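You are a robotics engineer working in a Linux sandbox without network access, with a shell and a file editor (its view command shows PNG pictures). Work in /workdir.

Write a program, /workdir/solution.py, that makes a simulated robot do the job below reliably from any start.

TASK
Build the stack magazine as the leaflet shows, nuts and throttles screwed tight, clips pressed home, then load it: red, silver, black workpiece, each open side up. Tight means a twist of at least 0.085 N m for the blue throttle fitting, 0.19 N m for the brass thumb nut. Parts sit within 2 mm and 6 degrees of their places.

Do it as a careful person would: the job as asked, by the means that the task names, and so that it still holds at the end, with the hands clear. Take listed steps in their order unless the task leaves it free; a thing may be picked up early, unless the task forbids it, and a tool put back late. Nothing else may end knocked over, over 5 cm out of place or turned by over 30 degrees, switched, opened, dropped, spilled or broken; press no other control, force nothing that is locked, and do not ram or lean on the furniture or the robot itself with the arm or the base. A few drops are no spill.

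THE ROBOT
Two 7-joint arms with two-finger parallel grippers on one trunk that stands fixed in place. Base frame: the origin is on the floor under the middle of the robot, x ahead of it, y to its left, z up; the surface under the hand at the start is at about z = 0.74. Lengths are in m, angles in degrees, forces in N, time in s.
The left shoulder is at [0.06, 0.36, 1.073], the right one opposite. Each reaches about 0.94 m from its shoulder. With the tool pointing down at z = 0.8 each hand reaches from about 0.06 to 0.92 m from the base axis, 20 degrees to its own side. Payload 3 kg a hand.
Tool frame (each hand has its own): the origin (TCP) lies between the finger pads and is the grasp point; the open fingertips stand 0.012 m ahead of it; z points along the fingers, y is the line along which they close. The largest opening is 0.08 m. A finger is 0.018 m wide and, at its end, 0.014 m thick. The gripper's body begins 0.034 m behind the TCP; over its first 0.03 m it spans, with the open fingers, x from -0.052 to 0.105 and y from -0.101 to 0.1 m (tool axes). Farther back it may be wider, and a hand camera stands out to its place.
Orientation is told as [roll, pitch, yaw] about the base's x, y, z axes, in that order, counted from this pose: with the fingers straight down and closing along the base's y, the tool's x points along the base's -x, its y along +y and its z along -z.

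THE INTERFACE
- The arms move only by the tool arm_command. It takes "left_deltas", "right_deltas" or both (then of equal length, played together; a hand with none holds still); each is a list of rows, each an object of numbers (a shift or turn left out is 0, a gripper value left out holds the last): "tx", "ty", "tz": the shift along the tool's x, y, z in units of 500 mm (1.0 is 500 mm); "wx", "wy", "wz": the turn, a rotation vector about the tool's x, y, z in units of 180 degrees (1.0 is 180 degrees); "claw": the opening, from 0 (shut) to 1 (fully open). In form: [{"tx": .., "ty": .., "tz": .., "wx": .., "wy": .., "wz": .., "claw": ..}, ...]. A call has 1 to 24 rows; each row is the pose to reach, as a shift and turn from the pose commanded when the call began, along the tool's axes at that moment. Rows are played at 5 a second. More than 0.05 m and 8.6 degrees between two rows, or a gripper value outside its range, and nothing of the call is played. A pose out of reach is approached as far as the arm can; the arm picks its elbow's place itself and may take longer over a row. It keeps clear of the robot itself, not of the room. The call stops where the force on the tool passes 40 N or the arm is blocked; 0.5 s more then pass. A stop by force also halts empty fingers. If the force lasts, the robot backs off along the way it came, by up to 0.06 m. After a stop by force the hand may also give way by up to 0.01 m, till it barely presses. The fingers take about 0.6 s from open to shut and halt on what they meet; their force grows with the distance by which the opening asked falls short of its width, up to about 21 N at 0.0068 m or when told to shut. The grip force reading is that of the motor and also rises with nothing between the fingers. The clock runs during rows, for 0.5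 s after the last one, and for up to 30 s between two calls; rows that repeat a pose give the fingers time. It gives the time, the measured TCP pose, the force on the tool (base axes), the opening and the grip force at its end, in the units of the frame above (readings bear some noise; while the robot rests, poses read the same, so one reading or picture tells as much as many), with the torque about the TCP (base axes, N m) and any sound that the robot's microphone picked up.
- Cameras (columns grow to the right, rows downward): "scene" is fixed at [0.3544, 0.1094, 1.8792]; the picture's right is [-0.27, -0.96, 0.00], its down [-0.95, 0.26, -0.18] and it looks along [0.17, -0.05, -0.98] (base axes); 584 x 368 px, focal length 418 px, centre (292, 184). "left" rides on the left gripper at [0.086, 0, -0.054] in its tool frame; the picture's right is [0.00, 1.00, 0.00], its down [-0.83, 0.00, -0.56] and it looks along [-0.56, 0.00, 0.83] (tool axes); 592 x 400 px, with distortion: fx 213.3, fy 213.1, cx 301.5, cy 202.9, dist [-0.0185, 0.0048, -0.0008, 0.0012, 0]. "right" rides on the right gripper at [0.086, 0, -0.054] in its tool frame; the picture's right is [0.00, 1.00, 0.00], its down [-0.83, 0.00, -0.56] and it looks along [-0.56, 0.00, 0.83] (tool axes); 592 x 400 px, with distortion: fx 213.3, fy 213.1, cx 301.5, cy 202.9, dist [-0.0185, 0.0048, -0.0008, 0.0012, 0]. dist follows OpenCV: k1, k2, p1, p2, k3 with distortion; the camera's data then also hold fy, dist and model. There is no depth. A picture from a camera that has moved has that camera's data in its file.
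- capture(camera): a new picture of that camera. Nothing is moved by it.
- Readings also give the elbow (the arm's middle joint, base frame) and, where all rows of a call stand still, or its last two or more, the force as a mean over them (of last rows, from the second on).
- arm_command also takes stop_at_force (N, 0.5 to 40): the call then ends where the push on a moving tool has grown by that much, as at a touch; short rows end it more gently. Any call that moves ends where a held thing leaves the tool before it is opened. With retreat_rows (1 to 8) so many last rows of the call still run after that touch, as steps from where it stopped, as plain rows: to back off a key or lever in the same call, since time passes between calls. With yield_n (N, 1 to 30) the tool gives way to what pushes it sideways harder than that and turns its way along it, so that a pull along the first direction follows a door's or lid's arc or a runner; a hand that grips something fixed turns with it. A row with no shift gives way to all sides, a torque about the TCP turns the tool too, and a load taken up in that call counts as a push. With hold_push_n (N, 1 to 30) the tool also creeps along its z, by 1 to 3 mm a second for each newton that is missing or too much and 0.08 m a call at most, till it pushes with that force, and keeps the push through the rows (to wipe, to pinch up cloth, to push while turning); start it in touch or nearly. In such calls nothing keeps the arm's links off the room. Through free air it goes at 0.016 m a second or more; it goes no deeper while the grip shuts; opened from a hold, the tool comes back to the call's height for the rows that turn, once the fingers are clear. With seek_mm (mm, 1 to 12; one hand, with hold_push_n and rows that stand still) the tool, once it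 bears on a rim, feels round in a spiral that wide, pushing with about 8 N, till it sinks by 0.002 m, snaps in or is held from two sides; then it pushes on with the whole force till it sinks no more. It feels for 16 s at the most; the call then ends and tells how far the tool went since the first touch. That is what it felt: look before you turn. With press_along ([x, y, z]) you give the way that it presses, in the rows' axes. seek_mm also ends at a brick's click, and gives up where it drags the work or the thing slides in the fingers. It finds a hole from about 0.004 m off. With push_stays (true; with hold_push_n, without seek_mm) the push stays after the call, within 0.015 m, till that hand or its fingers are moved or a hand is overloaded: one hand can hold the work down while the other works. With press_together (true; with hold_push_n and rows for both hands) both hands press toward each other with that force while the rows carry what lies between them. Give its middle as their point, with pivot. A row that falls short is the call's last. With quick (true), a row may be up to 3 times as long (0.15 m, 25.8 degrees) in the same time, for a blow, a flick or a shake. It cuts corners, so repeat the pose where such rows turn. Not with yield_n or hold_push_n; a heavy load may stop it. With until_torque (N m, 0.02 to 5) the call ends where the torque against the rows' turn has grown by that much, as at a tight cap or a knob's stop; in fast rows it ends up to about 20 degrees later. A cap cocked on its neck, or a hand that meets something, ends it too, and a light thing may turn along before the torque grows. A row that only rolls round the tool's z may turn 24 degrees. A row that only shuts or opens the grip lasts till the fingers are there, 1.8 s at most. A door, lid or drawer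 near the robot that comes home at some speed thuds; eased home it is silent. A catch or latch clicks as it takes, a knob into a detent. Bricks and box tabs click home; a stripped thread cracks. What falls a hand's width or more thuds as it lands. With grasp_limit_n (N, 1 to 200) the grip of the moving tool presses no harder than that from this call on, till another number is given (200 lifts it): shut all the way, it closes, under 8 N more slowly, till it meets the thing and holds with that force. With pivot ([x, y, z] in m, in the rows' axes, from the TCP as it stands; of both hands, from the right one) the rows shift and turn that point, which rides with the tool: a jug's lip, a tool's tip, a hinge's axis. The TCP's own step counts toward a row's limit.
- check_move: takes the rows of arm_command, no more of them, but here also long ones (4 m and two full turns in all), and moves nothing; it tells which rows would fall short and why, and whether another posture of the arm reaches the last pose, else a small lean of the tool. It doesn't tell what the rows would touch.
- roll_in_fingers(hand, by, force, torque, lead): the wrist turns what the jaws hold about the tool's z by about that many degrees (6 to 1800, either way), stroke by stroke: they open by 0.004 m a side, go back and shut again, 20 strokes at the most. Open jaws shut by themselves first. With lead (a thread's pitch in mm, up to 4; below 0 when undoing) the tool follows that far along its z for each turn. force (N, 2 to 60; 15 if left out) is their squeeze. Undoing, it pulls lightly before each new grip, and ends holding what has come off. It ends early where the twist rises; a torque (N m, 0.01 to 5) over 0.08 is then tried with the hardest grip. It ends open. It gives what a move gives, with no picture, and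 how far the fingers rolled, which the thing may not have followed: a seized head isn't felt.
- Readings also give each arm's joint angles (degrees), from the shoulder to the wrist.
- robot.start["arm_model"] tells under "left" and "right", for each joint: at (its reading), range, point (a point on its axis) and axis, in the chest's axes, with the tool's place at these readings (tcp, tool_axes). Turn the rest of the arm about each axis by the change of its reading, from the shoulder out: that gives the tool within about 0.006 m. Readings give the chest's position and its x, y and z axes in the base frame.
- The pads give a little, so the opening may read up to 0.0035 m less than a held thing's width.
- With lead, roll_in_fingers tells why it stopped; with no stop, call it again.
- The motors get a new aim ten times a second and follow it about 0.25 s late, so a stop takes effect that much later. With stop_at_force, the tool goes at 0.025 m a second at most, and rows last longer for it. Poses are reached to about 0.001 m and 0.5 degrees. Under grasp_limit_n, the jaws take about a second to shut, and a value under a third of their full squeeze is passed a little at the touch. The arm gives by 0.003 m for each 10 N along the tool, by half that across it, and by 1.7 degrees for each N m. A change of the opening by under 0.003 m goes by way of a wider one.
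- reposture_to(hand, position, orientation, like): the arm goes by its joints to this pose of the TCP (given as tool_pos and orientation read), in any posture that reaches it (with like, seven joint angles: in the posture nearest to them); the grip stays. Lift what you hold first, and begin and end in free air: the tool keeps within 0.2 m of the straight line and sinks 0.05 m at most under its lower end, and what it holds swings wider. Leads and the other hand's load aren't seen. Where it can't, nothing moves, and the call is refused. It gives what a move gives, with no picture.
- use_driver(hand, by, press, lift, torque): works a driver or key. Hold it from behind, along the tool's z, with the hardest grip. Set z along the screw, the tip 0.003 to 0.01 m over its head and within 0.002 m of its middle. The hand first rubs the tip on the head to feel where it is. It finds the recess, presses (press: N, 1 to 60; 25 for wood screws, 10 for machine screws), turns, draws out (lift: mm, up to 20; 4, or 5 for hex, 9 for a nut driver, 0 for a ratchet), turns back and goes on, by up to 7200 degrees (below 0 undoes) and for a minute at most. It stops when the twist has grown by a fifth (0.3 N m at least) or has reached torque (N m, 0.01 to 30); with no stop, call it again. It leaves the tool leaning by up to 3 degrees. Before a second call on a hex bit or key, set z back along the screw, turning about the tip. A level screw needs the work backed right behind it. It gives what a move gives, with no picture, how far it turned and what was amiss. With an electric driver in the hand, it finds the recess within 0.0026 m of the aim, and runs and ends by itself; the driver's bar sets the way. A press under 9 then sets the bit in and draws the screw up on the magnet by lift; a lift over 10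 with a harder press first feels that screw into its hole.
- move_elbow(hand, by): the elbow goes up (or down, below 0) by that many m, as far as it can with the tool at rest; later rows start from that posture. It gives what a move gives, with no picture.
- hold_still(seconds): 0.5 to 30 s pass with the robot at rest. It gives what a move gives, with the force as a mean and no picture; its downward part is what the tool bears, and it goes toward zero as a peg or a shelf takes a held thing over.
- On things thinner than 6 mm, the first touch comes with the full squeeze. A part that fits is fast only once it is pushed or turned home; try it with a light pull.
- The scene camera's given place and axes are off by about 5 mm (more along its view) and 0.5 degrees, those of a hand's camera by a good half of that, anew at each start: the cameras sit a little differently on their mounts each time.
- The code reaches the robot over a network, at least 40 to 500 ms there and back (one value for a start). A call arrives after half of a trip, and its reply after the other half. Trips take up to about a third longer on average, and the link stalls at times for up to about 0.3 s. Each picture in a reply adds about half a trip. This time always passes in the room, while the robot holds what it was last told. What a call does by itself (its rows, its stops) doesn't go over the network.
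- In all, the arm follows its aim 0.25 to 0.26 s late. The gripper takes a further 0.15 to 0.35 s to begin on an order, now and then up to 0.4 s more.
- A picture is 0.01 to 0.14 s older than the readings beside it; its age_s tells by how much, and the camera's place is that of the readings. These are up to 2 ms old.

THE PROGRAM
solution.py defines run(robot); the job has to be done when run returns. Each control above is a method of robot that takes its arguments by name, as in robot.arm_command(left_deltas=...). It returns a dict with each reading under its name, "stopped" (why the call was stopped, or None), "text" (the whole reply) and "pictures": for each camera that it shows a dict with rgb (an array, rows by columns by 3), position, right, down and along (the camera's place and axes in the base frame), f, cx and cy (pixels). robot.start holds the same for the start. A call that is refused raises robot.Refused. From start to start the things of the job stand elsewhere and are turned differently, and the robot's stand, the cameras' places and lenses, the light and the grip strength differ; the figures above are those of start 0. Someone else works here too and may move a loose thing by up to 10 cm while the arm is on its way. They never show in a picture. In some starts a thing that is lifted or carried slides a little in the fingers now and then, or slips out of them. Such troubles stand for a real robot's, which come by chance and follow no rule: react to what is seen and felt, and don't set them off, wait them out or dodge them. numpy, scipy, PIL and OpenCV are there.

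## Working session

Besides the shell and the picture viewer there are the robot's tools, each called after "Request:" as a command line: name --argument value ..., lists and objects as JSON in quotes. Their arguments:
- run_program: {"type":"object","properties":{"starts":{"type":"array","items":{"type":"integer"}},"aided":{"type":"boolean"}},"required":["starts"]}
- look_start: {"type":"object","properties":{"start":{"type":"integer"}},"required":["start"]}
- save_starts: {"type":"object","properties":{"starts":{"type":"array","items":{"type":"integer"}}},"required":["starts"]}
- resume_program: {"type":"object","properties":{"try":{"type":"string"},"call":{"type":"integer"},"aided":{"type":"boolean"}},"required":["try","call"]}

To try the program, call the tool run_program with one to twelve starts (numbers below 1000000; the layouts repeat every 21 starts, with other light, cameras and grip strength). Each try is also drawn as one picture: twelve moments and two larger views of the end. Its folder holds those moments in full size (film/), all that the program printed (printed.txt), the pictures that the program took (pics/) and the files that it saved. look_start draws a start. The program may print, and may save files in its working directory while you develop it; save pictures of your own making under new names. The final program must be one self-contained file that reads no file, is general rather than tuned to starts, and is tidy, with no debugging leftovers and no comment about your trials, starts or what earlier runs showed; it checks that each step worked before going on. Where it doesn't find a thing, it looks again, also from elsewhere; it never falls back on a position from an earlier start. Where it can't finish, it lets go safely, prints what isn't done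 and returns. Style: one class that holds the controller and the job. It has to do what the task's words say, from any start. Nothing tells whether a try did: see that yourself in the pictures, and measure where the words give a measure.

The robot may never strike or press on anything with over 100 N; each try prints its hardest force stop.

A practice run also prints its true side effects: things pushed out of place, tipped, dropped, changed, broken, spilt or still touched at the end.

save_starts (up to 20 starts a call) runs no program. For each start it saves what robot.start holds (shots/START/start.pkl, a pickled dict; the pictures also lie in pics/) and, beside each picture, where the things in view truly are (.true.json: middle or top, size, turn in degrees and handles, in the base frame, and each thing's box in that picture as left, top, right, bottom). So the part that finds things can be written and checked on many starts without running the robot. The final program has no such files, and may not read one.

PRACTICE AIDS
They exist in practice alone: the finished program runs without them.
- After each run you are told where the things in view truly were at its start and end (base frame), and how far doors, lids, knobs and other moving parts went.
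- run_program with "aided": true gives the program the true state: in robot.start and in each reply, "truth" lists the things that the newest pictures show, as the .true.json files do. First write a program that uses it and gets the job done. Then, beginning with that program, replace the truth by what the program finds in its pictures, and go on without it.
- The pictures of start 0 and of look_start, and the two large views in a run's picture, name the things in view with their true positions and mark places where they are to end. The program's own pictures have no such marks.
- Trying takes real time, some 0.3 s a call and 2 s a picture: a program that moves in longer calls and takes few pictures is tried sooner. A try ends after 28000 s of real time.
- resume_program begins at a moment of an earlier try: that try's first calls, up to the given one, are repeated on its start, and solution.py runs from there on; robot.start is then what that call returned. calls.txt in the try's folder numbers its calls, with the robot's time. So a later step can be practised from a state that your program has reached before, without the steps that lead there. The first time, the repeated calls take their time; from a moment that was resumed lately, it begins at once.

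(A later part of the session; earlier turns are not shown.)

```bash
cd /workdir/dev; cat src/a_geom.py
```

```text
"""Builds the stack magazine of the leaflet and loads it, guided by the two hand cameras and by touch."""
from contextlib import suppress
from functools import cache
from itertools import product
from types import SimpleNamespace as Record

import cv2
import numpy as np
from numpy.linalg import inv, norm
from scipy.spatial.transform import Rotation

MM = 1e-3
AXES = np.eye(3)
UP = AXES[2]
HANDS = ("left", "right")
TABLE = 0.74
DOWN = np.diag([-1.0, 1.0, -1.0, 1.0])


# ---------------------------------------------------------------- poses (4 x 4, in m and degrees)

def pose(point=(0, 0, 0), rotation=AXES):
    result = np.eye(4)
    result[:3, :3], result[:3, 3] = rotation, point
    return result


def shift(x=0.0, y=0.0, z=0.0):
    return pose((x, y, z))


def turn(axis, degrees):
    return pose(rotation=Rotation.from_euler(axis, degrees, degrees=True).as_matrix())


def twist(step):
    return pose(step[:3], Rotation.from_rotvec(step[3:]).as_matrix())


def untwist(frame):
    return np.r_[frame[:3, 3], Rotation.from_matrix(frame[:3, :3]).as_rotvec()]


def apply(frame, points):
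    return points @ frame[:3, :3].T + frame[:3, 3]


def heading(frame):
    return np.degrees(np.arctan2(frame[1, 0] - frame[0, 1], frame[0, 0] + frame[1, 1]))


def angle(frame):
    return np.degrees(norm(untwist(frame)[3:]))


def distance(first, second):
    """How far apart two frames lie, seen from above."""
    return norm((first - second)[:2, 3])


def wrap(degrees, period=360):
    return (degrees + period / 2) % period - period / 2


MOUNT = pose((0.086, 0, -0.0537), Rotation.from_matrix([[0, -0.827, -0.562], [1, 0, 0], [0, -0.562, 0.827]]).as_matrix())


# ---------------------------------------------------------------- shapes (given in mm)

def solid(form, low, high, colour, axis=2, sharp=1.0):
    low, high = np.array(low) * MM, np.array(high) * MM
    return Record(form=form, low=np.minimum(low, high), high=np.maximum(low, high), colour=colour, axis=axis,
                  sharp=sharp)


def box(x0, x1, y0, y1, z0, z1, colour=None, sharp=1.0):
    return solid("box", (x0, y0, z0), (x1, y1, z1), colour, sharp=sharp)


def rod(x, y, radius, z0, z1, colour, sharp=1.0):
    return solid("rod", (x - radius, y - radius, z0), (x + radius, y + radius, z1), colour, sharp=sharp)


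def bar(x0, x1, z, radius, colour, sharp=1.0):
    return solid("rod", (x0, -radius, z - radius), (x1, radius, z + radius), colour, 0, sharp)


def ring(x, y, z, radius, colour=None, sharp=1.0):
    """The rim of a hole or of a spot on a level face."""
    return solid("ring", (x - radius, y - radius, z), (x + radius, y + radius, z), colour, sharp=sharp)


def moved(shape, frame):
    """The shape shifted by a frame that is turned by whole half turns at most."""
    corners = [apply(frame, np.array([s.low, s.high])) for s in shape]
    return [Record(**{**vars(s), "low": ends.min(0), "high": ends.max(0)}) for s, ends in zip(shape, corners)]


def outline(shape, eye, step):
    """Points on the edges that face the eye, with their tangents and their worth for a fit."""
    found = []

    def line(a, b, worth):
        length = norm(b - a)
        count, inset = int(length / step + 1.37), min(0.0012 / length, 0.3)
        along = inset + (np.arange(count) + 0.5) / count * (1 - 2 * inset)
        found.append((a + along[:, None] * (b - a), np.tile((b - a) / length, (count, 1)), np.full(count, worth)))

    for s in shape:
        middle, half = (s.low + s.high) / 2, (s.high - s.low) / 2
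        if s.form == "box":
            for k, a, b in product(range(3), (-1, 1), (-1, 1)):
                i, j = (k + 1) % 3, (k + 2) % 3
                edge = middle + AXES[i] * half * a + AXES[j] * half * b
                sight = (eye - edge) / norm(eye - edge)
                facing = sight[i] * a, sight[j] * b
                if max(facing) > 0.06:
                    line(edge - AXES[k] * half, edge + AXES[k] * half, s.sharp * (0.4 if min(facing) > 0 else 1))
            continue
        k, i, j = s.axis, (s.axis + 1) % 3, (s.axis + 2) % 3
        phase = np.linspace(0, 2 * np.pi, max(int(2 * np.pi * half[i] / step), 12), endpoint=False)
        spokes = np.outer(np.cos(phase), AXES[i]) + np.outer(np.sin(phase), AXES[j])
        for end in (1,) if s.form == "ring" else (-1, 1):
            rim = middle + AXES[k] * half * end + half[i] * spokes
            cap, side = (eye - rim)[:, k] * end > 0, np.sum((eye - rim) * spokes, 1) > 0
            worth = cap if s.form == "ring" else np.where(cap & side, 0.4, cap | side)
            found.append((rim, np.cross(AXES[k], spokes), worth * s.sharp))
        across = (eye - middle) * (1 - AXES[k])
        if s.form == "rod" and norm(across) > 1.3 * half[i]:
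            near, across = half[i] / norm(across), across / norm(across)
            for side in (-1, 1):
                edge = middle + half[i] * (near * across + side * np.sqrt(1 - near ** 2) * np.cross(AXES[k], across))
                line(edge - AXES[k] * half, edge + AXES[k] * half, s.sharp)
    points, tangents, worth = (np.concatenate(column) for column in zip(*found))
    return points[worth > 0], tangents[worth > 0], worth[worth > 0]


def trace(shape, origin, rays):
    """How many lengths of each ray lie before the shape (inf if it misses), and which solid it meets."""
    rays = np.where(np.abs(rays) < 1e-12, 1e-12, rays)
    depth, which = np.full(len(rays), np.inf), np.full(len(rays), -1)
    for index, s in enumerate(shape):
        if s.form == "ring" and not s.colour:
            continue
        skin = np.array([1e-4, 1e-4, -1e-4 if s.form == "ring" else 1e-4])
        a, b = (s.low + skin - origin) / rays, (s.high - skin - origin) / rays
        enter, leave = np.minimum(a, b).max(1), np.maximum(a, b).min(1)
        if s.form != "box":
            plane = [(s.axis + 1) % 3, (s.axis + 2) % 3]
            offset, slope = (origin - (s.low + s.high) / 2)[..., plane], rays[:, plane]
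            radius = (s.high - s.low)[plane[0]] / 2 - 1e-4
            square, mixed = np.sum(slope * slope, 1), np.sum(slope * offset, 1)
            spread = mixed ** 2 - square * (np.sum(offset * offset, -1) - radius ** 2)
            root = np.sqrt(np.maximum(spread, 0))
            enter = np.maximum(enter, (-mixed - root) / square)
            leave = np.where(spread > 0, np.minimum(leave, (-mixed + root) / square), -1)
        hit = (leave > enter) & (leave > 0) & (enter <= depth)
        depth[hit], which[hit] = enter[hit], index
    return depth, which


def hidden(shape, eye, points):
    rays = points - eye
    return trace(shape, eye, rays)[0] < 1 - 0.0006 / norm(rays, axis=1)


def gripper(gap):
    """The fingers at this opening and the body behind them, in the tool frame."""
    shape = [box(-36, 33, -101, 101, -90, -35.5)]
    for side in (-1, 1):
        for inner, outer, half, z0, z1 in ((-2.5, 15.5, 10.5, -12, 13), (2, 22, 11.5, -25, -12), (4, 28, 12.5, -40, -25)):
            shape.append(box(-half, half, side * (gap * 500 + inner), side * (gap * 500 + outer), z0, z1))
    return shape


def plate_shape():
    shape = [box(-180, 180, -48, 48, 3.5, 13.2, "grey"), box(-168.3, -165.8, -8.7, 8.7, 13.2, 26.5, "black")]
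    for u in (-154, -66):
        shape.append(box(u - 8.7, u + 8.7, -11.8, 11.8, 13.2, 20.2, "black"))
        shape += [box(u - 8.7, u + 8.7, side * 11.8, side * 14.7, 13.2, 30, "black") for side in (-1, 1)]
    for side in (-1, 1):
        shape += [rod(80 + side * 38, side * 29.5, 2.7, 13.2, 60.5, "grey", 0.5),
                  rod(80 - side * 38, side * 29.5, 2.7, 13.2, 22, "grey", 0.5),
                  rod(165, side * 18, 2.1, 13.2, 20.7, "grey", 0.5)]
    return shape


SHAPES = {
    "plate": plate_shape(),
    "holder": [box(-190, 60, -24, 24, 0, 13.8, "teal"), bar(-47, 47, 25, 9, "grey")],
    "rail": [box(-74.5, 74.5, -8, 8, 0, 27, "gold"), ring(-38, 0, 27, 3.4), ring(38, 0, 27, 3.4)],
    "stop": [box(-9, 9, -27.8, 27.8, 0, 24, "red"), rod(0, -7, 1.8, 24, 30.5, "grey"), rod(0, 7, 1.8, 24, 30.5, "grey")],
    "pusher": [box(-25.7, 48, -20.5, 20.5, 0, 21.5, "grey"), box(-48, -25.7, -20.5, 20.5, 0, 13.2, "grey"),
               ring(-38, 0, 13.2, 3.4, "black")],
    "cylinder": [box(-55, -33, -11, 11, 0, 22, "grey"), box(33, 55, -11, 11, 0, 22, "grey"), bar(-33, 33, 11, 9, "grey"),
                 bar(55, 74, 11, 2.8, "grey", 0.5), box(74, 90, -7, 7, 8, 14.4, "grey"), ring(82, 0, 14.4, 3.5),
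                 ring(-44, 0, 22, 4.9), ring(44, 0, 22, 4.9)],
    "throttle": [rod(0, 0, 4.5, 0, 6, "grey", 0.5), rod(0, 0, 8, 6, 20, "grey", 0.5), rod(0, 0, 7.5, 20, 32.2, "black"),
                 rod(0, 0, 6.4, 32.2, 35, "blue"), ring(0, 0, 35, 2.2)],
    "pin": [rod(0, 0, 6.8, 17.5, 31, "orange"), rod(0, 0, 2.6, 0, 17.5, "grey", 0.5)],
    "sensor": [box(-7.7, 7.7, -12.6, 12.6, 0, 24.3, "green"), bar(-11, -7.7, 14.5, 6, "black", 0.5),
               *(box(x, x + 2.7, -half, half, 24, 24.5, "grey", 0) for x, half in ((-3.7, 1.5), (-1, 2.8), (1.7, 4.1)))],
    "reed": [box(-5.6, 5.6, -11.6, 11.6, 13.3, 22.4, "black"), box(-5.6, 5.6, 9, 11.9, 0, 13.3, "black", 0.5),
             box(-5.6, 5.6, -11.9, -9, 0, 13.3, "black", 0.5), ring(0, 0, 22.9, 1.9, "brass")],
    "bridge": [box(-51, 51, -39, 39, 0, 7.7, "navy"), rod(0, 0, 29, 7.7, 20, "navy"), ring(0, 0, 20, 25.5, "any"),
               ring(38, 29.5, 7.7, 3.6), ring(-38, -29.5, 7.7, 3.6)],
    "nut": [rod(0, 0, 12.1, 9, 21, "brass"), rod(0, 0, 7.6, 0, 9, "brass"), ring(0, 0, 21, 3.2)],
    "tube": [rod(0, 0, 24.8, 0, 70, "clear"), ring(0, 0, 70, 21.6)],
    **{f"{name} workpiece": [rod(0, 0, 19.8, 0, 25, colour), ring(0, 0, 25, 16.9)]
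       for name, colour in (("red", "red"), ("silver", "grey"), ("black", "black"))},
}


# ---------------------------------------------------------------- pictures

def project(view, points):
    """Pixels of points given in the camera's frame."""
    depth = np.maximum(points[..., 2], 1e-4)
    x, y = np.clip(points[..., 0] / depth, -3, 3), np.clip(points[..., 1] / depth, -3, 3)
    k1, k2, p1, p2, k3 = view.dist
    r2 = x * x + y * y
    gain = 1 + r2 * (k1 + r2 * (k2 + r2 * k3))
    return np.stack([view.fx * (x * gain + 2 * p1 * x * y + p2 * (r2 + 2 * x * x)) + view.cx,
                     view.fy * (y * gain + p1 * (r2 + 2 * y * y) + 2 * p2 * x * y) + view.cy], -1)


def sample(image, pixels, smooth=cv2.INTER_LINEAR):
    pixels = pixels.astype(np.float32)
    return cv2.remap(image, pixels[..., 0], pixels[..., 1], smooth, borderMode=cv2.BORDER_REPLICATE)


def find_edges(view, pixels, normals, reach):
    """The offset along each normal of the best colour edge near it, and that edge's contrast."""
    steps = np.arange(-reach - 1.5, reach + 1.51, 0.5)
    lines = pixels[:, None] + steps[None, :, None] * normals[:, None]
    along = (normals[:, ::-1] * [1, -1])[:, None]
    profile = sum(sample(view.image, lines + k * along, cv2.INTER_CUBIC) for k in (-1, 0, 1)) / 3
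    slope, steps = (profile[:, 3:] - profile[:, :-3]) / 1.5, (steps[4:-1] + steps[1:-4]) / 2
    light = slope.mean(2)
    contrast = np.sqrt(light ** 2 + 3 * ((slope - light[..., None]) ** 2).sum(2))
    contrast /= profile.mean((1, 2))[:, None] + 0.5 * view.level
    before, here, after = contrast[:, :-2], contrast[:, 1:-1], contrast[:, 2:]
    offsets = steps + 0.25 * (before - after) / np.minimum(before - 2 * here + after, -1e-9)
    merit = np.where((here >= before) & (here > after), here * np.exp(-0.5 * (steps / (0.6 * reach)) ** 2), 0)
    best = np.arange(len(merit)), merit.argmax(1)
    return np.where(merit[best] > 0, offsets[best], 0), np.where(merit[best] > 0, here[best], 0)
```

```bash
cd /workdir/dev; cat src/b_see.py
```

```text
# Log ratios red/green and blue/green and log brightness, all against the table: centre and spread.
PALETTE = [
    ("table", (0.0, 0.0, -0.2), (0.03, 0.03, 0.4)), ("grey", (0.12, 0.11, 0.0), (0.04, 0.04, 0.5)),
    ("black", (0.07, 0.15, -1.8), (0.1, 0.1, 0.4)), ("clear", (-0.01, 0.16, -0.15), (0.035, 0.04, 0.2)),
    ("teal", (-0.18, 0.19, -0.55), (0.05, 0.04, 0.35)), ("gold", (0.25, -0.43, -0.2), (0.07, 0.1, 0.5)),
    ("brass", (0.36, -0.9, -0.4), (0.09, 0.2, 0.6)), ("orange", (0.72, -0.55, -0.3), (0.12, 0.15, 0.5)),
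    ("red", (0.9, 0.04, -0.5), (0.2, 0.08, 0.5)), ("red", (1.8, 0.12, -1.0), (0.45, 0.12, 0.7)),
    ("green", (-0.32, -0.17, -0.55), (0.08, 0.06, 0.4)), ("navy", (-0.16, 0.7, -1.1), (0.12, 0.17, 0.45)),
    ("blue", (-0.8, 0.7, -0.55), (0.25, 0.14, 0.4)),
]
COLOURS = list(dict.fromkeys(name for name, _, _ in PALETTE)) + ["any"]
UNSEEN = COLOURS.index("any")


def camera(view):
    return view.tool @ view.mount


def sight_lines(view, pixels):
    """Rays through the pixels, in the camera's frame."""
    lens = np.array([[view.fx, 0, view.cx], [0, view.fy, view.cy], [0, 0, 1]])
    flat = cv2.undistortPoints(pixels.reshape(-1, 1, 2).astype(float), lens, np.array(view.dist, float))[:, 0]
    return np.c_[flat, np.ones(len(flat))]


def grid(xs, ys):
    return np.stack(np.meshgrid(xs, ys), -1)


def at_height(points, height):
    return np.concatenate([points, np.full(points.shape[:-1] + (1,), height)], -1)


def tones(view):
    light = np.log(view.image + 4)
    return np.dstack([light[..., 0] - light[..., 1], light[..., 2] - light[..., 1], light.mean(2)])


def table_tone(views):
    """How the green table looks to the camera that took these views."""
    spots, seen = at_height(grid(np.arange(0.4, 0.85, 0.006), np.arange(-0.45, 0.35, 0.006)), TABLE), []
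    for view in views:
        pixels = project(view, apply(inv(camera(view)), spots))
        seen.append(sample(tones(view), pixels)[np.all((pixels > 0) & (pixels < [590, 260]), -1)])
    seen = np.concatenate(seen)
    greyness = seen[:, 0] + seen[:, 1]
    tone = np.median(seen[greyness < np.median(greyness)], 0)
    for _ in range(3):
        tone = seen[norm(seen[:, :2] - tone[:2], axis=1) < 0.04].mean(0)
    return tone


def label_colours(view, table):
    """Gives the view a picture of indices into COLOURS; the robot's own fingers count as unseen."""
    tone = (tones(view) - table).astype(np.float32)
    coarse = tone[::4, ::4]
    bare = (norm(coarse[..., :2], axis=-1) < 0.05).astype(np.float32)
    light = cv2.GaussianBlur(coarse[..., 2] * bare, (0, 0), 10) / (cv2.GaussianBlur(bare, (0, 0), 10) + 0.003)
    tone[..., 2] -= cv2.resize(light, tone.shape[1::-1])
    misfit = [np.log1p((((tone - np.float32(centre)) / np.float32(spread)) ** 2).sum(2) / 8) * 5.5 + np.log(spread).sum()
              for _, centre, spread in PALETTE]
    view.labels = np.uint8([COLOURS.index(name) for name, _, _ in PALETTE])[np.argmin(misfit, 0)]
    rows, columns = view.labels.shape
    rays = sight_lines(view, grid(np.arange(1.5, columns, 4), np.arange(1.5, rows, 4))) @ view.mount[:3, :3].T
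    own = np.isfinite(trace(gripper(view.gap), view.mount[:3, 3], rays)[0]).reshape(coarse.shape[:2])
    view.labels[cv2.resize(np.uint8(own), (columns, rows), interpolation=cv2.INTER_NEAREST) > 0] = UNSEEN
    view.labels[[0, -1]] = view.labels[:, [0, 1, -1]] = UNSEEN


def labels_at(view, points):
    local = apply(inv(camera(view)), points)
    return np.where(local[..., 2] > 0.02, sample(view.labels, project(view, local), cv2.INTER_NEAREST), UNSEEN)


def nearest_views(views, frame):
    """The four views that show this place best."""
    spot = frame[None, None, :3, 3] + 0.01 * UP
    showing = [view for view in views if labels_at(view, spot)[0, 0] != UNSEEN]
    return sorted(showing, key=lambda view: norm((inv(camera(view)) @ frame)[:3, 3] * [1.5, 1.5, 1]))[:4]


def colour_map(views, points):
    """For each point the share of the views that show each colour there; near and steep views count most."""
    votes = np.zeros(points.shape[:2] + (len(COLOURS),), np.float32)
    rows, columns = np.indices(points.shape[:2])
    for view in views:
        offset = camera(view)[:3, 3] - points
        votes[rows, columns, labels_at(view, points)] += offset[..., 2] ** 2 / np.sum(offset ** 2, -1) ** 2.5
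    votes[..., UNSEEN] = 0.3
    return votes / votes.sum(2, keepdims=True)


def bounds(shape, frame=np.eye(4)):
    corners = apply(frame, np.array([c for s in shape for c in product(*zip(s.low, s.high))]))
    return corners.min(0), corners.max(0)


def top_view(shape, frame, spots):
    """The colours (-1 beside the shape) and heights that one sees from straight above at these spots."""
    back = inv(frame)
    origins = apply(back, at_height(spots.reshape(-1, 2), 2.0))
    depth, which = trace(shape, origins, np.tile(-back[:3, 2], (len(origins), 1)))
    colours = np.array([COLOURS.index(s.colour or "any") for s in shape] + [-1])
    return colours[which].reshape(spots.shape[:2]), 2.0 - depth.reshape(spots.shape[:2])


def around(frame, reach):
    """The square area of the table round a frame."""
    x, y = frame[:2, 3]
    return x - reach, x + reach, y - reach, y + reach


def match_shape(shape, rest, views, area, period, count, cell=0.002):
    """The best few places of a shape that stands as in `rest`, as (score, pose), searched over turns and the area."""
    radius = norm(np.abs(bounds(shape, rest)).max(0)[:2])
    ticks = np.arange(-int(radius / cell) - 6, int(radius / cell) + 7) * cell
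    colours, heights = top_view(shape, rest, grid(ticks, ticks))
    spots = grid(np.arange(area[0], area[1], cell), np.arange(area[2], area[3], cell))
    shares = colour_map(views, at_height(spots, TABLE + np.median(heights[colours >= 0])))
    apart = cv2.distanceTransform(np.uint8(colours < 0), cv2.DIST_L2, 3) * cell
    border = (apart > 0.003) & (apart < 0.009)
    present = [c for c in np.unique(colours) if 0 <= c < UNSEEN]
    weights = np.sqrt([np.sum(colours == c) for c in present])
    kernels = {c: w / weights.sum() * ((colours == c) / np.sum(colours == c) - 0.6 * border / border.sum())
               for c, w in zip(present, weights)}
    kernels[COLOURS.index("table")] = 0.25 * (border / border.sum() - (colours >= 0) / np.sum(colours >= 0))
    best, yaws = np.full(spots.shape[:2], -1.0), np.zeros(spots.shape[:2])
    for yaw in np.linspace(0, period, max(1, int(np.radians(period) * radius / 0.008)), endpoint=False):
        spin = cv2.getRotationMatrix2D((len(ticks) // 2,) * 2, -yaw, 1)
        score = sum(cv2.filter2D(shares[..., c], -1, cv2.warpAffine(np.float32(kernel), spin, kernel.shape),
                                 borderType=cv2.BORDER_CONSTANT) for c, kernel in kernels.items())
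        yaws[score > best] = yaw
        best = np.maximum(best, score)
    found = []
    for _ in range(count):
        peak = np.unravel_index(best.argmax(), best.shape)
        found.append((best[peak], shift(*spots[peak], TABLE) @ turn("z", yaws[peak]) @ rest))
        best[top_view(shape, found[-1][1], spots)[0] >= 0] = -1
        best[norm(spots - spots[peak], axis=2) < 0.016] = -1
    return found


# ---------------------------------------------------------------- fitting shapes to pictures

def covered(view, points, others):
    """Which of these points (base frame) the hand or other parts hide in the view."""
    eye = camera(view)[:3, 3]
    result = hidden(gripper(view.gap), view.mount[:3, 3], apply(inv(view.tool), points))
    for other in others:
        back = inv(other.frame)
        result |= hidden(other.shape, apply(back, eye), apply(back, points))
    return result


def edge_errors(view, part, reach, others, pivot):
    """How far the picture's edges lie from the part's, and how that changes as it moves in the pivot's frame."""
    seen = inv(camera(view)) @ part.frame
    eye = inv(seen)[:3, 3]
    if norm(eye) > 0.5:
        return None
    points, tangents, worth = outline(part.shape, eye, max(0.0015, 0.016 * norm(eye)))
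    local = apply(seen, points)
    pixels = project(view, local)
    keep = (local[:, 2] > 0.03) & np.all((pixels > 8) & (pixels < np.array(view.image.shape[1::-1]) - 8), 1)
    keep &= ~hidden(part.shape, eye, points) & ~covered(view, apply(part.frame, points), others)
    if np.sum(keep) < 5:
        return None
    points, tangents, worth, local, pixels = points[keep], tangents[keep], worth[keep], local[keep], pixels[keep]
    normals = (project(view, local + 1e-4 * tangents @ seen[:3, :3].T) - pixels)[:, ::-1] * [1, -1]
    normals /= norm(normals, axis=1)[:, None] + 1e-12
    slope = np.stack([np.sum((project(view, local + 1e-5 * a) - pixels) * normals, 1) / 1e-5 for a in AXES], 1)
    offsets, contrast = find_edges(view, pixels, normals, reach)
    weights = worth * np.minimum(contrast / (0.03 if part.name == "tube" else 0.07), 1) ** 2 / (1 + (offsets / (0.25 * reach)) ** 2)
    own, levers = slope @ (inv(camera(view)) @ pivot)[:3, :3], apply(inv(pivot) @ part.frame, points)
    return Record(offsets=offsets, weights=weights, worth=worth.sum(), by_part=np.c_[own, np.cross(levers, own)],
                  by_mount=-np.c_[slope, np.cross(local, slope)])


def stiffness(slack):
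    """The pull back to a first guess that is good to so many mm (x, y, z) and degrees (about x, y, z)."""
    return 2.0 / (np.maximum(slack, 1e-3) * np.repeat([MM, np.radians(1)], 3)) ** 2


def fit(part, views, slack, reaches, others=(), pivot=None):
    """Moves the part's frame onto the edges in the views and returns the share of its outline that was found."""
    pivot = shift(*part.frame[:3, 3]) if pivot is None else pivot
    guess, prior, change = inv(pivot) @ part.frame, stiffness(slack), np.zeros(6)
    found, wanted = 0.0, 0.0
    for reach in reaches:
        matrix, vector, found, wanted = np.diag(prior), -prior * change, 0.0, 0.0
        for errors in filter(None, (edge_errors(view, part, reach, others, pivot) for view in views)):
            matrix += errors.by_part.T @ (errors.by_part * errors.weights[:, None])
            vector += errors.by_part.T @ (errors.offsets * errors.weights)
            found, wanted = found + errors.weights.sum(), wanted + errors.worth
        change += np.linalg.solve(matrix, vector)
        part.frame = pivot @ twist(change) @ guess
    return found / (wanted + 1)


def calibrate(mounts, parts, views, reaches):
    """Fits both cameras' mounts, together with the places of parts that stand on the table."""
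    prior = np.r_[np.tile(stiffness([5, 5, 5, 2, 2, 2]), 2), np.tile(stiffness([5, 5, 0, 0, 0, 8]), len(parts))]
    for reach in reaches:
        matrix, vector = np.diag(prior), np.zeros(len(prior))
        for (index, part), view in product(enumerate(parts), views):
            errors = edge_errors(view, part, reach, (), part.frame)
            if errors:
                own = np.r_[np.arange(6) + 6 * HANDS.index(view.hand), np.arange(6) + 12 + 6 * index]
                change = np.c_[errors.by_mount, errors.by_part]
                matrix[np.ix_(own, own)] += change.T @ (change * errors.weights[:, None])
                vector[own] += change.T @ (errors.offsets * errors.weights)
        steps = np.linalg.solve(matrix, vector).reshape(-1, 6)
        for hand, step in zip(HANDS, steps):
            mounts[hand][:] = mounts[hand] @ twist(step)
        for part, step in zip(parts, steps[2:]):
            part.frame = part.frame @ twist(step)


def agreement(part, views, others=()):
    """The share of the part that has its own colours in the views (small patches count more), None if out of sight."""
    colours = np.array([COLOURS.index(s.colour or "any") for s in part.shape] + [UNSEEN])
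    expected, shown = [], []
    for view in views:
        corners = apply(inv(camera(view)) @ part.frame, np.array(list(product(*zip(*bounds(part.shape))))))
        pixels, size = project(view, corners), np.array(view.labels.shape[::-1])
        low, high = np.clip(pixels.min(0), 0, size - 1).astype(int), np.clip(pixels.max(0), 0, size - 1).astype(int)
        if corners[:, 2].max() < 0.03 or np.any(high <= low):
            continue
        step = int(np.sqrt(np.prod(high - low) / 4000)) + 1
        pixels = grid(np.arange(low[0], high[0], step), np.arange(low[1], high[1], step)).reshape(-1, 2)
        eye = inv(part.frame) @ camera(view)
        rays = sight_lines(view, pixels) @ eye[:3, :3].T
        depth, which = trace(part.shape, eye[:3, 3], rays)
        labels = view.labels[pixels[:, 1], pixels[:, 0]]
        keep = (colours[which] != UNSEEN) & (labels != UNSEEN)
        keep[keep] = ~covered(view, apply(part.frame, eye[:3, 3] + depth[keep, None] * rays[keep]), others)
        expected += list(colours[which[keep]])
        shown += list(labels[keep])
    if len(expected) < 25:
        return None
    counts = np.bincount(expected)
    weights = 1 / np.sqrt(counts[expected])
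    return np.average(np.equal(expected, shown), weights=weights)


def rate(part, guess, views, slack, others, pivot=None):
    """The part fitted to the views from a first guess, with how well they bear out its edges and its colours."""
    trial = Record(name=part.name, shape=part.shape, frame=guess)
    others = [other for other in others if distance(other.frame, guess) < 0.35]
    trial.support = fit(trial, views, slack, (7, 5, 3, 2.5, 2.5), others, pivot)
    trial.colour = agreement(trial, views, others) or 0.0
    trial.merit = trial.support + trial.colour
    return trial


def vanished(part, view, others):
    share = agreement(part, [view], others)
    return share is not None and share < 0.1


def arrow_skew(sensor, view):
    """Above zero if the white arrow on the sensor's top tapers toward the sensor's +x, below zero if toward its -x."""
    ticks = np.linspace(-0.0065, 0.0065, 40)
    face = apply(inv(camera(view)) @ sensor.frame, at_height(grid(ticks, ticks), 0.0243))
    red = sample(view.image, project(view, face))[..., 0]
    widths = np.sum(red > (np.median(red) + red.max()) / 2, 0) + 1e-9
    return np.average((ticks - np.average(ticks, weights=widths)) ** 3, weights=widths) / MM ** 3
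```

```bash
cd /workdir/dev; cat src/c_plan.py
```

```text
# ---------------------------------------------------------------- room to move

CELL = 0.002
CORNER = np.array([0.0, -1.0])
SPOTS = grid(np.arange(700) * CELL + CORNER[0], np.arange(1000) * CELL + CORNER[1])
MARGINS = (0.002, 0.006, 0.014)
CARD_SLOPE, CARD_HEIGHT = np.tan(np.radians(60)), 0.26


def disc(radius):
    return cv2.getStructuringElement(cv2.MORPH_ELLIPSE, (2 * int(round(radius)) + 1,) * 2)


def cells(points):
    index = np.rint((points[..., :2] - CORNER) / CELL).astype(int)
    return np.clip(index[..., 1], 0, SPOTS.shape[0] - 1), np.clip(index[..., 0], 0, SPOTS.shape[1] - 1)


def with_parts(heights, parts):
    """A copy of a map of heights over the table with these parts added."""
    heights = heights.copy()
    for part in parts:
        low, high = (cells(corner) for corner in bounds(part.shape, part.frame))
        patch = slice(low[0], high[0] + 1), slice(low[1], high[1] + 1)
        heights[patch] = np.maximum(heights[patch], top_view(part.shape, part.frame, SPOTS[patch])[1] - TABLE)
    return heights


def map_furniture(views, parts, plate):
    """Heights of all that is on the table but is no part, and where the table is bare or holds only parts."""
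    spots, green = SPOTS[::2, ::2], COLOURS.index("table")
    bare = cv2.morphologyEx(np.uint8(colour_map(views, at_height(spots, TABLE))[..., green] > 0.2), cv2.MORPH_OPEN, disc(1))
    _, index, stats, _ = cv2.connectedComponentsWithStats(bare)
    main = np.uint8(index == 1 + stats[1:, cv2.CC_STAT_AREA].argmax())
    top = cv2.fillConvexPoly(np.zeros_like(main), cv2.convexHull(cv2.findNonZero(main)), 1)
    near_parts = cv2.dilate(np.uint8(with_parts(np.zeros(SPOTS.shape[:2]), parts)[::2, ::2] > 0), disc(7))
    taken = (cv2.erode(top, disc(3)) > 0) & (bare == 0) & (near_parts == 0)
    heights, rising = np.zeros(taken.shape, np.float32), taken.copy()
    for level in np.arange(0.012, CARD_HEIGHT, 0.012):
        heights[rising] = level
        if rising.any():
            column = at_height(spots[rising], TABLE + level)
            column = np.resize(column, (len(column) // 1000 + 1, 1000, 3))
            rising[rising] = colour_map(views, column)[..., green].ravel()[:np.sum(rising)] < 0.1
    _, index, stats, middles = cv2.connectedComponentsWithStats(np.uint8(taken))
    large = [i for i in range(1, len(stats)) if stats[i, cv2.CC_STAT_AREA] * (2 * CELL) ** 2 > 0.03]
    if large:
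        card = index == min(large, key=lambda i: abs(middles[i, 1] * 2 * CELL + CORNER[1] - plate.frame[1, 3]))
        foot = np.array([spots[row, card[row].argmax()] for row in np.flatnonzero(card.any(1))])
        foot = foot[foot[:, 0] <= np.percentile(foot[:, 0], 60)]
        slant, start = np.polyfit(foot[:, 1], foot[:, 0], 1)
        behind = spots[..., 0] - slant * spots[..., 1] - start + 2 * CELL
        card = cv2.fillConvexPoly(np.zeros_like(main), cv2.convexHull(cv2.findNonZero(np.uint8(card))), 1) > 0
        heights[card] = np.clip(behind * CARD_SLOPE, 0.004, CARD_HEIGHT)[card]
    free = cv2.erode(top, disc(3)) & np.uint8(heights == 0)
    return [cv2.resize(m, SPOTS.shape[1::-1], interpolation=cv2.INTER_NEAREST) for m in (heights, free)]


def padded(heights):
    """The heights in the base frame, grown all round by each of the margins."""
    heights = np.float32(heights)
    return [TABLE + np.maximum(cv2.dilate(np.where(heights > 0, heights + np.float32(m), 0), disc(m / CELL)), 0.001)
            for m in MARGINS]


def skin(shape, step):
    """Points on the faces of the boxes round a shape's solids."""
    points = []
    for s in shape:
        ticks = [np.linspace(a, b, int((b - a) / step) + 2) for a, b in zip(s.low, s.high)]
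        block = np.stack(np.meshgrid(*ticks), -1).reshape(-1, 3)
        points.append(block[np.any((block == s.low) | (block == s.high), 1)])
    return np.concatenate(points)


BODY = np.r_[skin([box(-18, 18, -101, 101, -34, -34), box(-52, -28, -17, 17, -44, -44), box(70, 89, -13, 13, -43, -43)], 0.009),
             skin([box(-24, 24, -102, 102, -100, -50), box(-52, 106, -17, 17, -100, -62), box(-50, 50, -85, 85, -150, -100),
                   box(-55, 55, -55, 55, -270, -150)], 0.024)]


def finger_points(gap):
    return skin([box(-half, half, side * (gap * 500 + inner), side * (gap * 500 + outer), z0, z1) for side in (-1, 1)
                 for inner, outer, half, z0, z1 in ((0, 14, 9, -12, 12), (2, 21, 10, -34, -12))], 0.007)


@cache
def hand_points(gap):
    return np.r_[finger_points(gap), BODY]


def headroom(points, heights):
    """How high the lowest of these points is over a map of heights."""
    return (points[..., 2] - heights[cells(points)]).min(-1)


def side_of(hand):
    return 1 if hand == "left" else -1


def other_hand(hand):
    return HANDS[hand == "left"]


def nearer_hand(point):
    return HANDS[int(point[1] < 0)]


def shoulder(hand):
    return np.array([0.06, 0.36 * side_of(hand), 1.073])


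def stretch(hand, tool):
    """The distance from the shoulder to the wrist; the arm is straight at 0.719 m."""
    offset = tool[:3, 3] - 0.207 * tool[:3, 2] - shoulder(hand)
    along = offset @ tool[:3, 2]
    return np.hypot(along, norm(offset - along * tool[:3, 2]) - 0.088)


def lean_of(tool):
    """The rotation vector that takes straight down to where the fingers point."""
    axis = np.cross(-UP, tool[:3, 2])
    return axis / (norm(axis) + 1e-12) * np.arctan2(norm(axis), -tool[2, 2])


def middle_yaw(hand, point):
    """The yaw at which the last joint is in the middle of its range when the tool is at this point."""
    offset = point - shoulder(hand)
    return np.degrees(np.arctan2(offset[1], offset[0])) - 45 * side_of(hand)


def wrist_turn(hand, tool):
    """How far the last joint is from the middle of its range, which is 164 degrees either way."""
    return wrap(heading(inv(twist(np.r_[0, 0, 0, lean_of(tool)])) @ tool @ DOWN) - middle_yaw(hand, tool[:3, 3]))


def tool_at(point, lean, yaw):
    return twist(np.r_[point, lean]) @ turn("z", yaw) @ DOWN


def raised(frame, height):
    return shift(z=height) @ frame


def pose_cost(hand, tool, points, maps):
    """What speaks against this pose of the hand: inf if it is out of reach or would touch something."""
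    reach = stretch(hand, tool)
    if not 0.3 < reach < 0.714 or tool[1, 3] * side_of(hand) < -0.25:
        return np.inf
    wrist, placed = abs(wrist_turn(hand, tool)), apply(tool, points)
    spots = cells(placed)
    tight = [np.any(placed[:, 2] < heights[spots]) for heights in maps]
    if tight[0] or wrist > 154:
        return np.inf
    return (3 * tight[1] + tight[2] + (max(reach - 0.66, 0) / 0.03) ** 2 + (max(reach - 0.704, 0) / 0.004) ** 2
            + (max(wrist - 90, 0) / 45) ** 3 + wrist / 400 + (np.degrees(norm(lean_of(tool))) / 15) ** 1.5)


def detours(ends):
    """The corners of several ways between two states of the hand: straight, bowed to a side, or drawn back."""
    along = (ends[1] - ends[0])[:2]
    across = np.array([-along[1], along[0]]) / (norm(along) + 1e-9)
    for bow, back in [(bow, 0) for bow in (0, 0.05, -0.05, 0.1, -0.1)] + [(0, back) for back in (0.06, 0.12, 0.2)]:
        corners = ends[0] + np.outer((0, 0, 1, 1) if back else (0, 0.3, 0.7, 1), ends[1] - ends[0])
        lowest, highest = np.minimum(ends[:, :2].min(0), (0.6, -0.25)), np.maximum(ends[:, :2].max(0), (0.7, 0.25))
        highest[0] = max(highest[0] - back, lowest[0])
        corners[1:3, :2] = np.clip(corners[1:3, :2] + bow * across, lowest, highest)
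        yield corners


def route(hand, start, goal, points, heights, stride):
    """Poses from start to goal, on the shortest and lowest way that lets these points (tool frame) pass over the heights."""
    ends = np.array([np.r_[end[:3, 3], lean_of(end), middle_yaw(hand, end[:3, 3]) + wrist_turn(hand, end)]
                     for end in (start, goal)])
    scale, ways = np.array([1, 1, 0, 0.2, 0.2, 0.2, 0.002]), []
    for corners in detours(ends):
        trail = np.concatenate([np.linspace(a, b, 2 + int(norm((b - a) * scale) / 0.01)) for a, b in zip(corners, corners[1:])])
        tools = [tool_at(s[:3], s[3:6], s[6]) for s in trail]
        floor = np.array([tool[2, 3] + 0.004 - headroom(apply(tool, points), heights) for tool in tools])
        floor[[0, -1]] = np.maximum(floor[[0, -1]], ends[:, 2])
        along = np.r_[0, np.cumsum(norm(np.diff(trail, axis=0) * scale, axis=1))]
        trail[:, 2] = np.max(floor - 0.03 / stride * np.maximum(np.abs(along - along[:, None]) - 0.015, 0), 1)
        trail = np.array([ends[0], *trail, ends[1]])
        effort = norm(np.diff(trail[:, :3], axis=0) * [1, 1, 2], axis=1) @ (trail[1:, 2] - TABLE)
        ways.append((effort + 5 * max(max(stretch(hand, tool) for tool in tools) - 0.71, 0), trail))
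    trail = min(ways, key=lambda way: way[0])[1]
    pace = np.array([stride, stride, 0.8 * stride, 0.1, 0.1, 0.1, 7.0])
    clock = np.r_[0, np.cumsum(norm(np.diff(trail, axis=0) / pace, axis=1) + 1e-6)]
    ticks = np.unique(np.r_[0.5, clock[1], np.arange(1.5, clock[-1] - 1.2), clock[-2], clock[-1] - np.array([1.2, 0.5, 0.15])].round(2))
    states = np.stack([np.interp(ticks[ticks > 0], clock, column) for column in trail.T], 1)
    return [tool_at(s[:3], s[3:6], s[6]) for s in states] + [goal]


# ---------------------------------------------------------------- the parts and the leaflet

def kind(period, count, grips, entry=0.0, clips=False, thread=0.0, torque=0.0, turn_at=0.0, relay=8):
    """Symmetry in degrees (0: round), how many there are, the grips, and how the part goes into its place.

    A grip is (x, height of the fingertips, yaw of the jaws, width, cost) in the part's frame, in mm and degrees.
    The part goes `entry` mm deep into its place, the last `thread` mm of that by being screwed, with the TCP
    `turn_at` mm over its seat.
    `relay` is the cost of setting it down on the way, which is high for parts that topple easily.
    """
    return Record(period=period, count=count, grips=grips, entry=entry * MM, clips=clips, thread=thread * MM,
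                  torque=torque, turn_at=turn_at * MM, relay=relay)


def new_part(name, frame, carrier=None):
    return Record(name=name, shape=SHAPES[name], frame=frame, carrier=carrier, lost=False, misses=[])


def both_ways(x, tip, yaw, width, cost):
    return [(x, tip, yaw, width, cost), (x, tip, yaw + 180, width, cost)]


LOOSE_GRIP = 10
KINDS = {
    "plate": kind(360, 1, []),
    "holder": kind(360, 1, []),
    "bridge": kind(180, 1, [(0, 9.5, yaw, 58, 0) for yaw in range(0, 180, 15)], 20),
    "rail": kind(180, 2, [(x, tip, 0, 16, x ** 2 / 300 + cost) for x in (0, 25, -25, 45, -45, 66, -66)
                          for tip, cost in ((11, 0), (18, LOOSE_GRIP))], 47),
    "cylinder": kind(360, 1, both_ways(3, 3, 0, 18, 0) + [spec for x, tip in product((-44, 44), (6, 15.5))
                                                           for spec in both_ways(x, tip, 0, 22, LOOSE_GRIP + tip / 2)], 10, clips=True),
    "pusher": kind(360, 1, both_ways(-17, 7, 0, 41, 0) + both_ways(11.2, 14.5, 90, 73.7, 7)
                   + both_ways(30, 7, 0, 41, LOOSE_GRIP) + both_ways(0, 15.5, 0, 41, 2 * LOOSE_GRIP), 27),
    "tube": kind(0, 1, [(0, 45, 0, 49.6, 0)], 11.5),
    "red workpiece": kind(0, 1, [(0, 14, 0, 39.6, 0)], 11),
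    "stop": kind(180, 1, [(0, 8, 90, 18, 1), (0, 8, 0, 55.5, 0)], 7.5),
    "silver workpiece": kind(0, 1, [(0, 14, 0, 39.6, 0)], 11),
    "black workpiece": kind(0, 1, [(0, 14, 0, 39.6, 0)], 11),
    "nut": kind(0, 2, [(0, 14.5, 0, 24.2, 0)], 11.5, thread=5.9, torque=0.21, turn_at=26.7),
    "throttle": kind(0, 2, [(0, 16, 0, 16, 0)], 6.3, thread=2.3, torque=0.11, turn_at=23.5, relay=30),
    "sensor": kind(360, 1, both_ways(0, 8, 0, 25.2, 0) + both_ways(-1.6, 8, 90, 18.7, LOOSE_GRIP), 6.5, clips=True),
    "pin": kind(0, 1, [(0, 19.5, 0, 13.6, 0)], 17.2, relay=40),
    "reed": kind(180, 2, [(0, 9, 0, 23.2, 0)], 12.3, clips=True),
}
REVERSIBLE = ("rail", "tube")
LEAD = 0.8
PITCHES = (0, 10, -10, 20, -20, 30, -30, 40, 50)
QUARTER_TURNS = ((0, -33), (0, -26), (0, -15), (180, 57), (180, 65))
SLANTS = [(roll, skew) for roll in (0, 10, -10, 19, -19, 27, -27) for skew in (0, 15, -15, 30, -30)]


def upright(frame):
    return frame[2, 2] > 0.71


@cache
def spins(name):
    """The turns about its own axis that leave a part as it is."""
    return [turn("z", yaw) for yaw in range(0, 360, KINDS[name].period or 15)]


@cache
def rests(name):
    """The ways in which a part can stand or lie at the origin, upright first."""
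    turns = [turn("y", 90), turn("x", 90), turn("y", -90), turn("x", -90)][:{0: 1, 180: 2, 360: 4}[KINDS[name].period]]
    turns += [turn("x", 180)] * (name not in REVERSIBLE)
    return [np.eye(4)] + [resting(SHAPES[name], rotation) for rotation in turns if KINDS[name].grips]


def rest_of(name, frame):
    """Which of its rests is the nearest to how a part lies at this frame."""
    return int(np.argmax([max(rest[2, :3] @ (frame @ spin)[2, :3] for spin in spins(name)) for rest in rests(name)]))


def resting(shape, rotation):
    low, high = bounds(shape, rotation)
    return shift(*-(low + high)[:2] / 2, -low[2]) @ rotation


def size(name, rest):
    """A part's length, width and height in mm."""
    low, high = bounds(SHAPES[name], rest)
    return (high - low) / MM


def grip(rest, spec, pitch, roll=0, skew=0):
    """A way to hold a part that rests so. Jaws that come rolled or skewed turn it square to themselves as they shut."""
    x, tip, yaw, width, cost = spec
    gap = width / np.cos(np.radians(skew)) + 45 * np.tan(np.radians(abs(skew))) + abs(roll) / 4 + 11
    gap = round(min(gap, 80)) * MM
    slanted = turn("z", skew) @ shift(y=-roll / 8 * MM) @ turn("x", roll) @ turn("y", pitch) @ DOWN
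    lowest = apply(slanted, hand_points(gap)[:-len(BODY)])[:, 2].min()
    centre = shift(x * MM, 0, (2 if roll else tip) * MM - lowest) @ turn("z", yaw)
    tips = apply(centre @ slanted, np.array([[0, -width / 2, 12], [0, width / 2, 12]]) * MM)[:, 2].max() / MM
    cost += (LOOSE_GRIP + abs(roll) / 3 + abs(skew) / 4) * bool(roll or skew)
    return Record(approach=inv(rest) @ centre @ slanted, pose=inv(rest) @ centre @ turn("y", pitch) @ DOWN,
                  width=width * MM, gap=gap, cost=cost, tips=tips)


def toppled_specs(name, rest):
    """Where the jaws can take a part that lies in this rest: across it either way, and off its middle if it is long."""
    length, width, height = size(name, rest)
    tip = max(min(height / 2 - 5, 40), height - 25, 1.5)
    places = {spec[0] + rest[0, 3] / MM for spec in KINDS[name].grips} if length > 90 else {0}
    specs = [spec for x in places for spec in both_ways(x, tip, 0, width, LOOSE_GRIP + x ** 2 / 300)]
    return [spec for spec in specs + both_ways(0, tip, 90, length, LOOSE_GRIP + 3) if spec[3] < 72]


@cache
def grips(name, index, slanted=False):
    """The square or the slanted grips on a part that is in its rest of this index."""
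    rest = rests(name)[index]
    specs = toppled_specs(name, rest) if index else KINDS[name].grips
    if slanted:
        specs = {(spec[0], spec[2]): spec for spec in reversed(specs) if spec[3] < 42}.values()
    found = [grip(rest, spec, pitch, *slant) for spec, pitch, slant in product(specs, PITCHES, SLANTS[1:] if slanted else SLANTS[:1])]
    return [way for way in found if not slanted or way.tips < size(name, rest)[2] - 3.5]


@cache
def quarter_turn(name, index):
    """How a toppled part rests after a quarter turn toward upright, and the grips that can give it that turn."""
    for axis in (2, 0, 1):
        rising = rests(name)[index][:3, axis]
        rest = resting(SHAPES[name], turn("z", 180 - np.degrees(np.arctan2(rising[1], rising[0]))) @ rests(name)[index])
        length, width, height = size(name, rest)
        if abs(rising[2]) < 0.5 and width < 70:
            break
    x = 0 if length > 90 else min(max(4.5, length / 4 - 4) - length / 2, 0)
    turning = [grip(rest, (x, max(height / 2 - 10, 1.5), yaw, width, 0), pitch) for yaw, pitch in QUARTER_TURNS]
    turned = resting(SHAPES[name], pose(rotation=np.rint((turn("y", 90) @ rest)[:3, :3])))
    return turned, [way for way in turning if spares_body(SHAPES[name], way)]


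def spares_body(shape, way):
    """Whether a part that is held in this way keeps clear of the hand's body."""
    low, high = bounds(shape)
    points = apply(way.pose, BODY)
    return not np.any(np.all((points > low - 0.002) & (points < high + 0.002), 1))


def holds(name, frame, ways, maps, taking=True):
    """Those of the ways (hand, grip) that work on a part at this frame, each at its best turn, the cheapest first."""
    found, turns = [], spins(name)
    for hand, grip in ways:
        tools = [frame @ spin @ (grip.approach if taking else grip.pose) for spin in turns]
        costs = [pose_cost(hand, tool, hand_points(grip.gap), maps) for tool in tools]
        best = np.argmin(costs)
        if costs[best] < np.inf:
            found.append(Record(cost=costs[best] + grip.cost, hand=hand, grip=grip, spin=turns[best]))
    return sorted(found, key=lambda hold: hold.cost)


def swings_free(part, hold, maps):
    """Whether the part meets nothing as slanted jaws turn it square."""
    swing, points = untwist(hold.grip.approach @ inv(hold.grip.pose)), skin(part.shape, 0.008)
    swept = np.concatenate([apply(part.frame @ hold.spin @ twist(swing * share), points) for share in (0.5, 1)])
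    return maps[0][cells(swept)].max() < part.frame[2, 3] + 0.003


def best_of_each_hand(found):
    return [hold for hand in HANDS for hold in [h for h in found if h.hand == hand][:3]]


def cheapest(plans):
    return min(filter(None, plans), key=lambda plan: plan.cost, default=None)


def direct_plan(part, picks, places):
    """The cheapest way to take a part up in a grip that will also do at its place."""
    return cheapest(Record(cost=pick.cost + place.cost, part=part, hold=pick, spot=None)
                    for pick, place in product(picks, places) if pick.hand == place.hand and pick.grip is place.grip)


def step(name, x, y, z, base=None, fall=0.0):
    """A step of the leaflet: which part goes where on the plate (mm), on which other part, and how far it falls."""
    return Record(name=name, seat=shift(x * MM, y * MM, z * MM), base=base, fall=fall * MM)


def assembly(steps):
    return SHAPES["plate"] + [s for done in steps for s in moved(SHAPES[done.name], done.seat)]


LEAFLET = [
    step("rail", 80, -29.5, 14), step("rail", 80, 29.5, 14),
    step("stop", 165, 0, 14), step("pusher", 10, 0, 14),
    step("cylinder", -110, 0, 20.4),
    step("throttle", -154, 0, 36.1, "cylinder"), step("throttle", -66, 0, 36.1, "cylinder"),
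    step("pin", -28, 0, 17.6, "cylinder"),
    step("sensor", 165, 0, 38.3, "stop"), step("reed", -130, 0, 28.1, "cylinder"), step("reed", -90, 0, 28.1, "cylinder"),
    step("bridge", 80, 0, 41),
    step("nut", 42, -29.5, 49), step("nut", 118, 29.5, 49),
    step("tube", 80, 0, 49.8, "bridge"),
    step("red workpiece", 80, 0, 14, "tube", 95), step("silver workpiece", 80, 0, 39, "tube", 70),
    step("black workpiece", 80, 0, 64, "tube", 45),
]
WORK_AREA = (0.24, 1.02, -0.6, 0.64)
STANDING = (8, 8, 0, 0, 0, 12)
PROPPED = (8, 8, 6, 12, 12, 12)
SLIDES = [np.eye(4), shift(z=0.004), shift(z=0.009), shift(0.005), shift(-0.005), turn("y", 8), turn("y", -8)]
LIKELY, SURE = 1.1, 1.6
AWKWARD = 45
ATTEMPTS = 6
```

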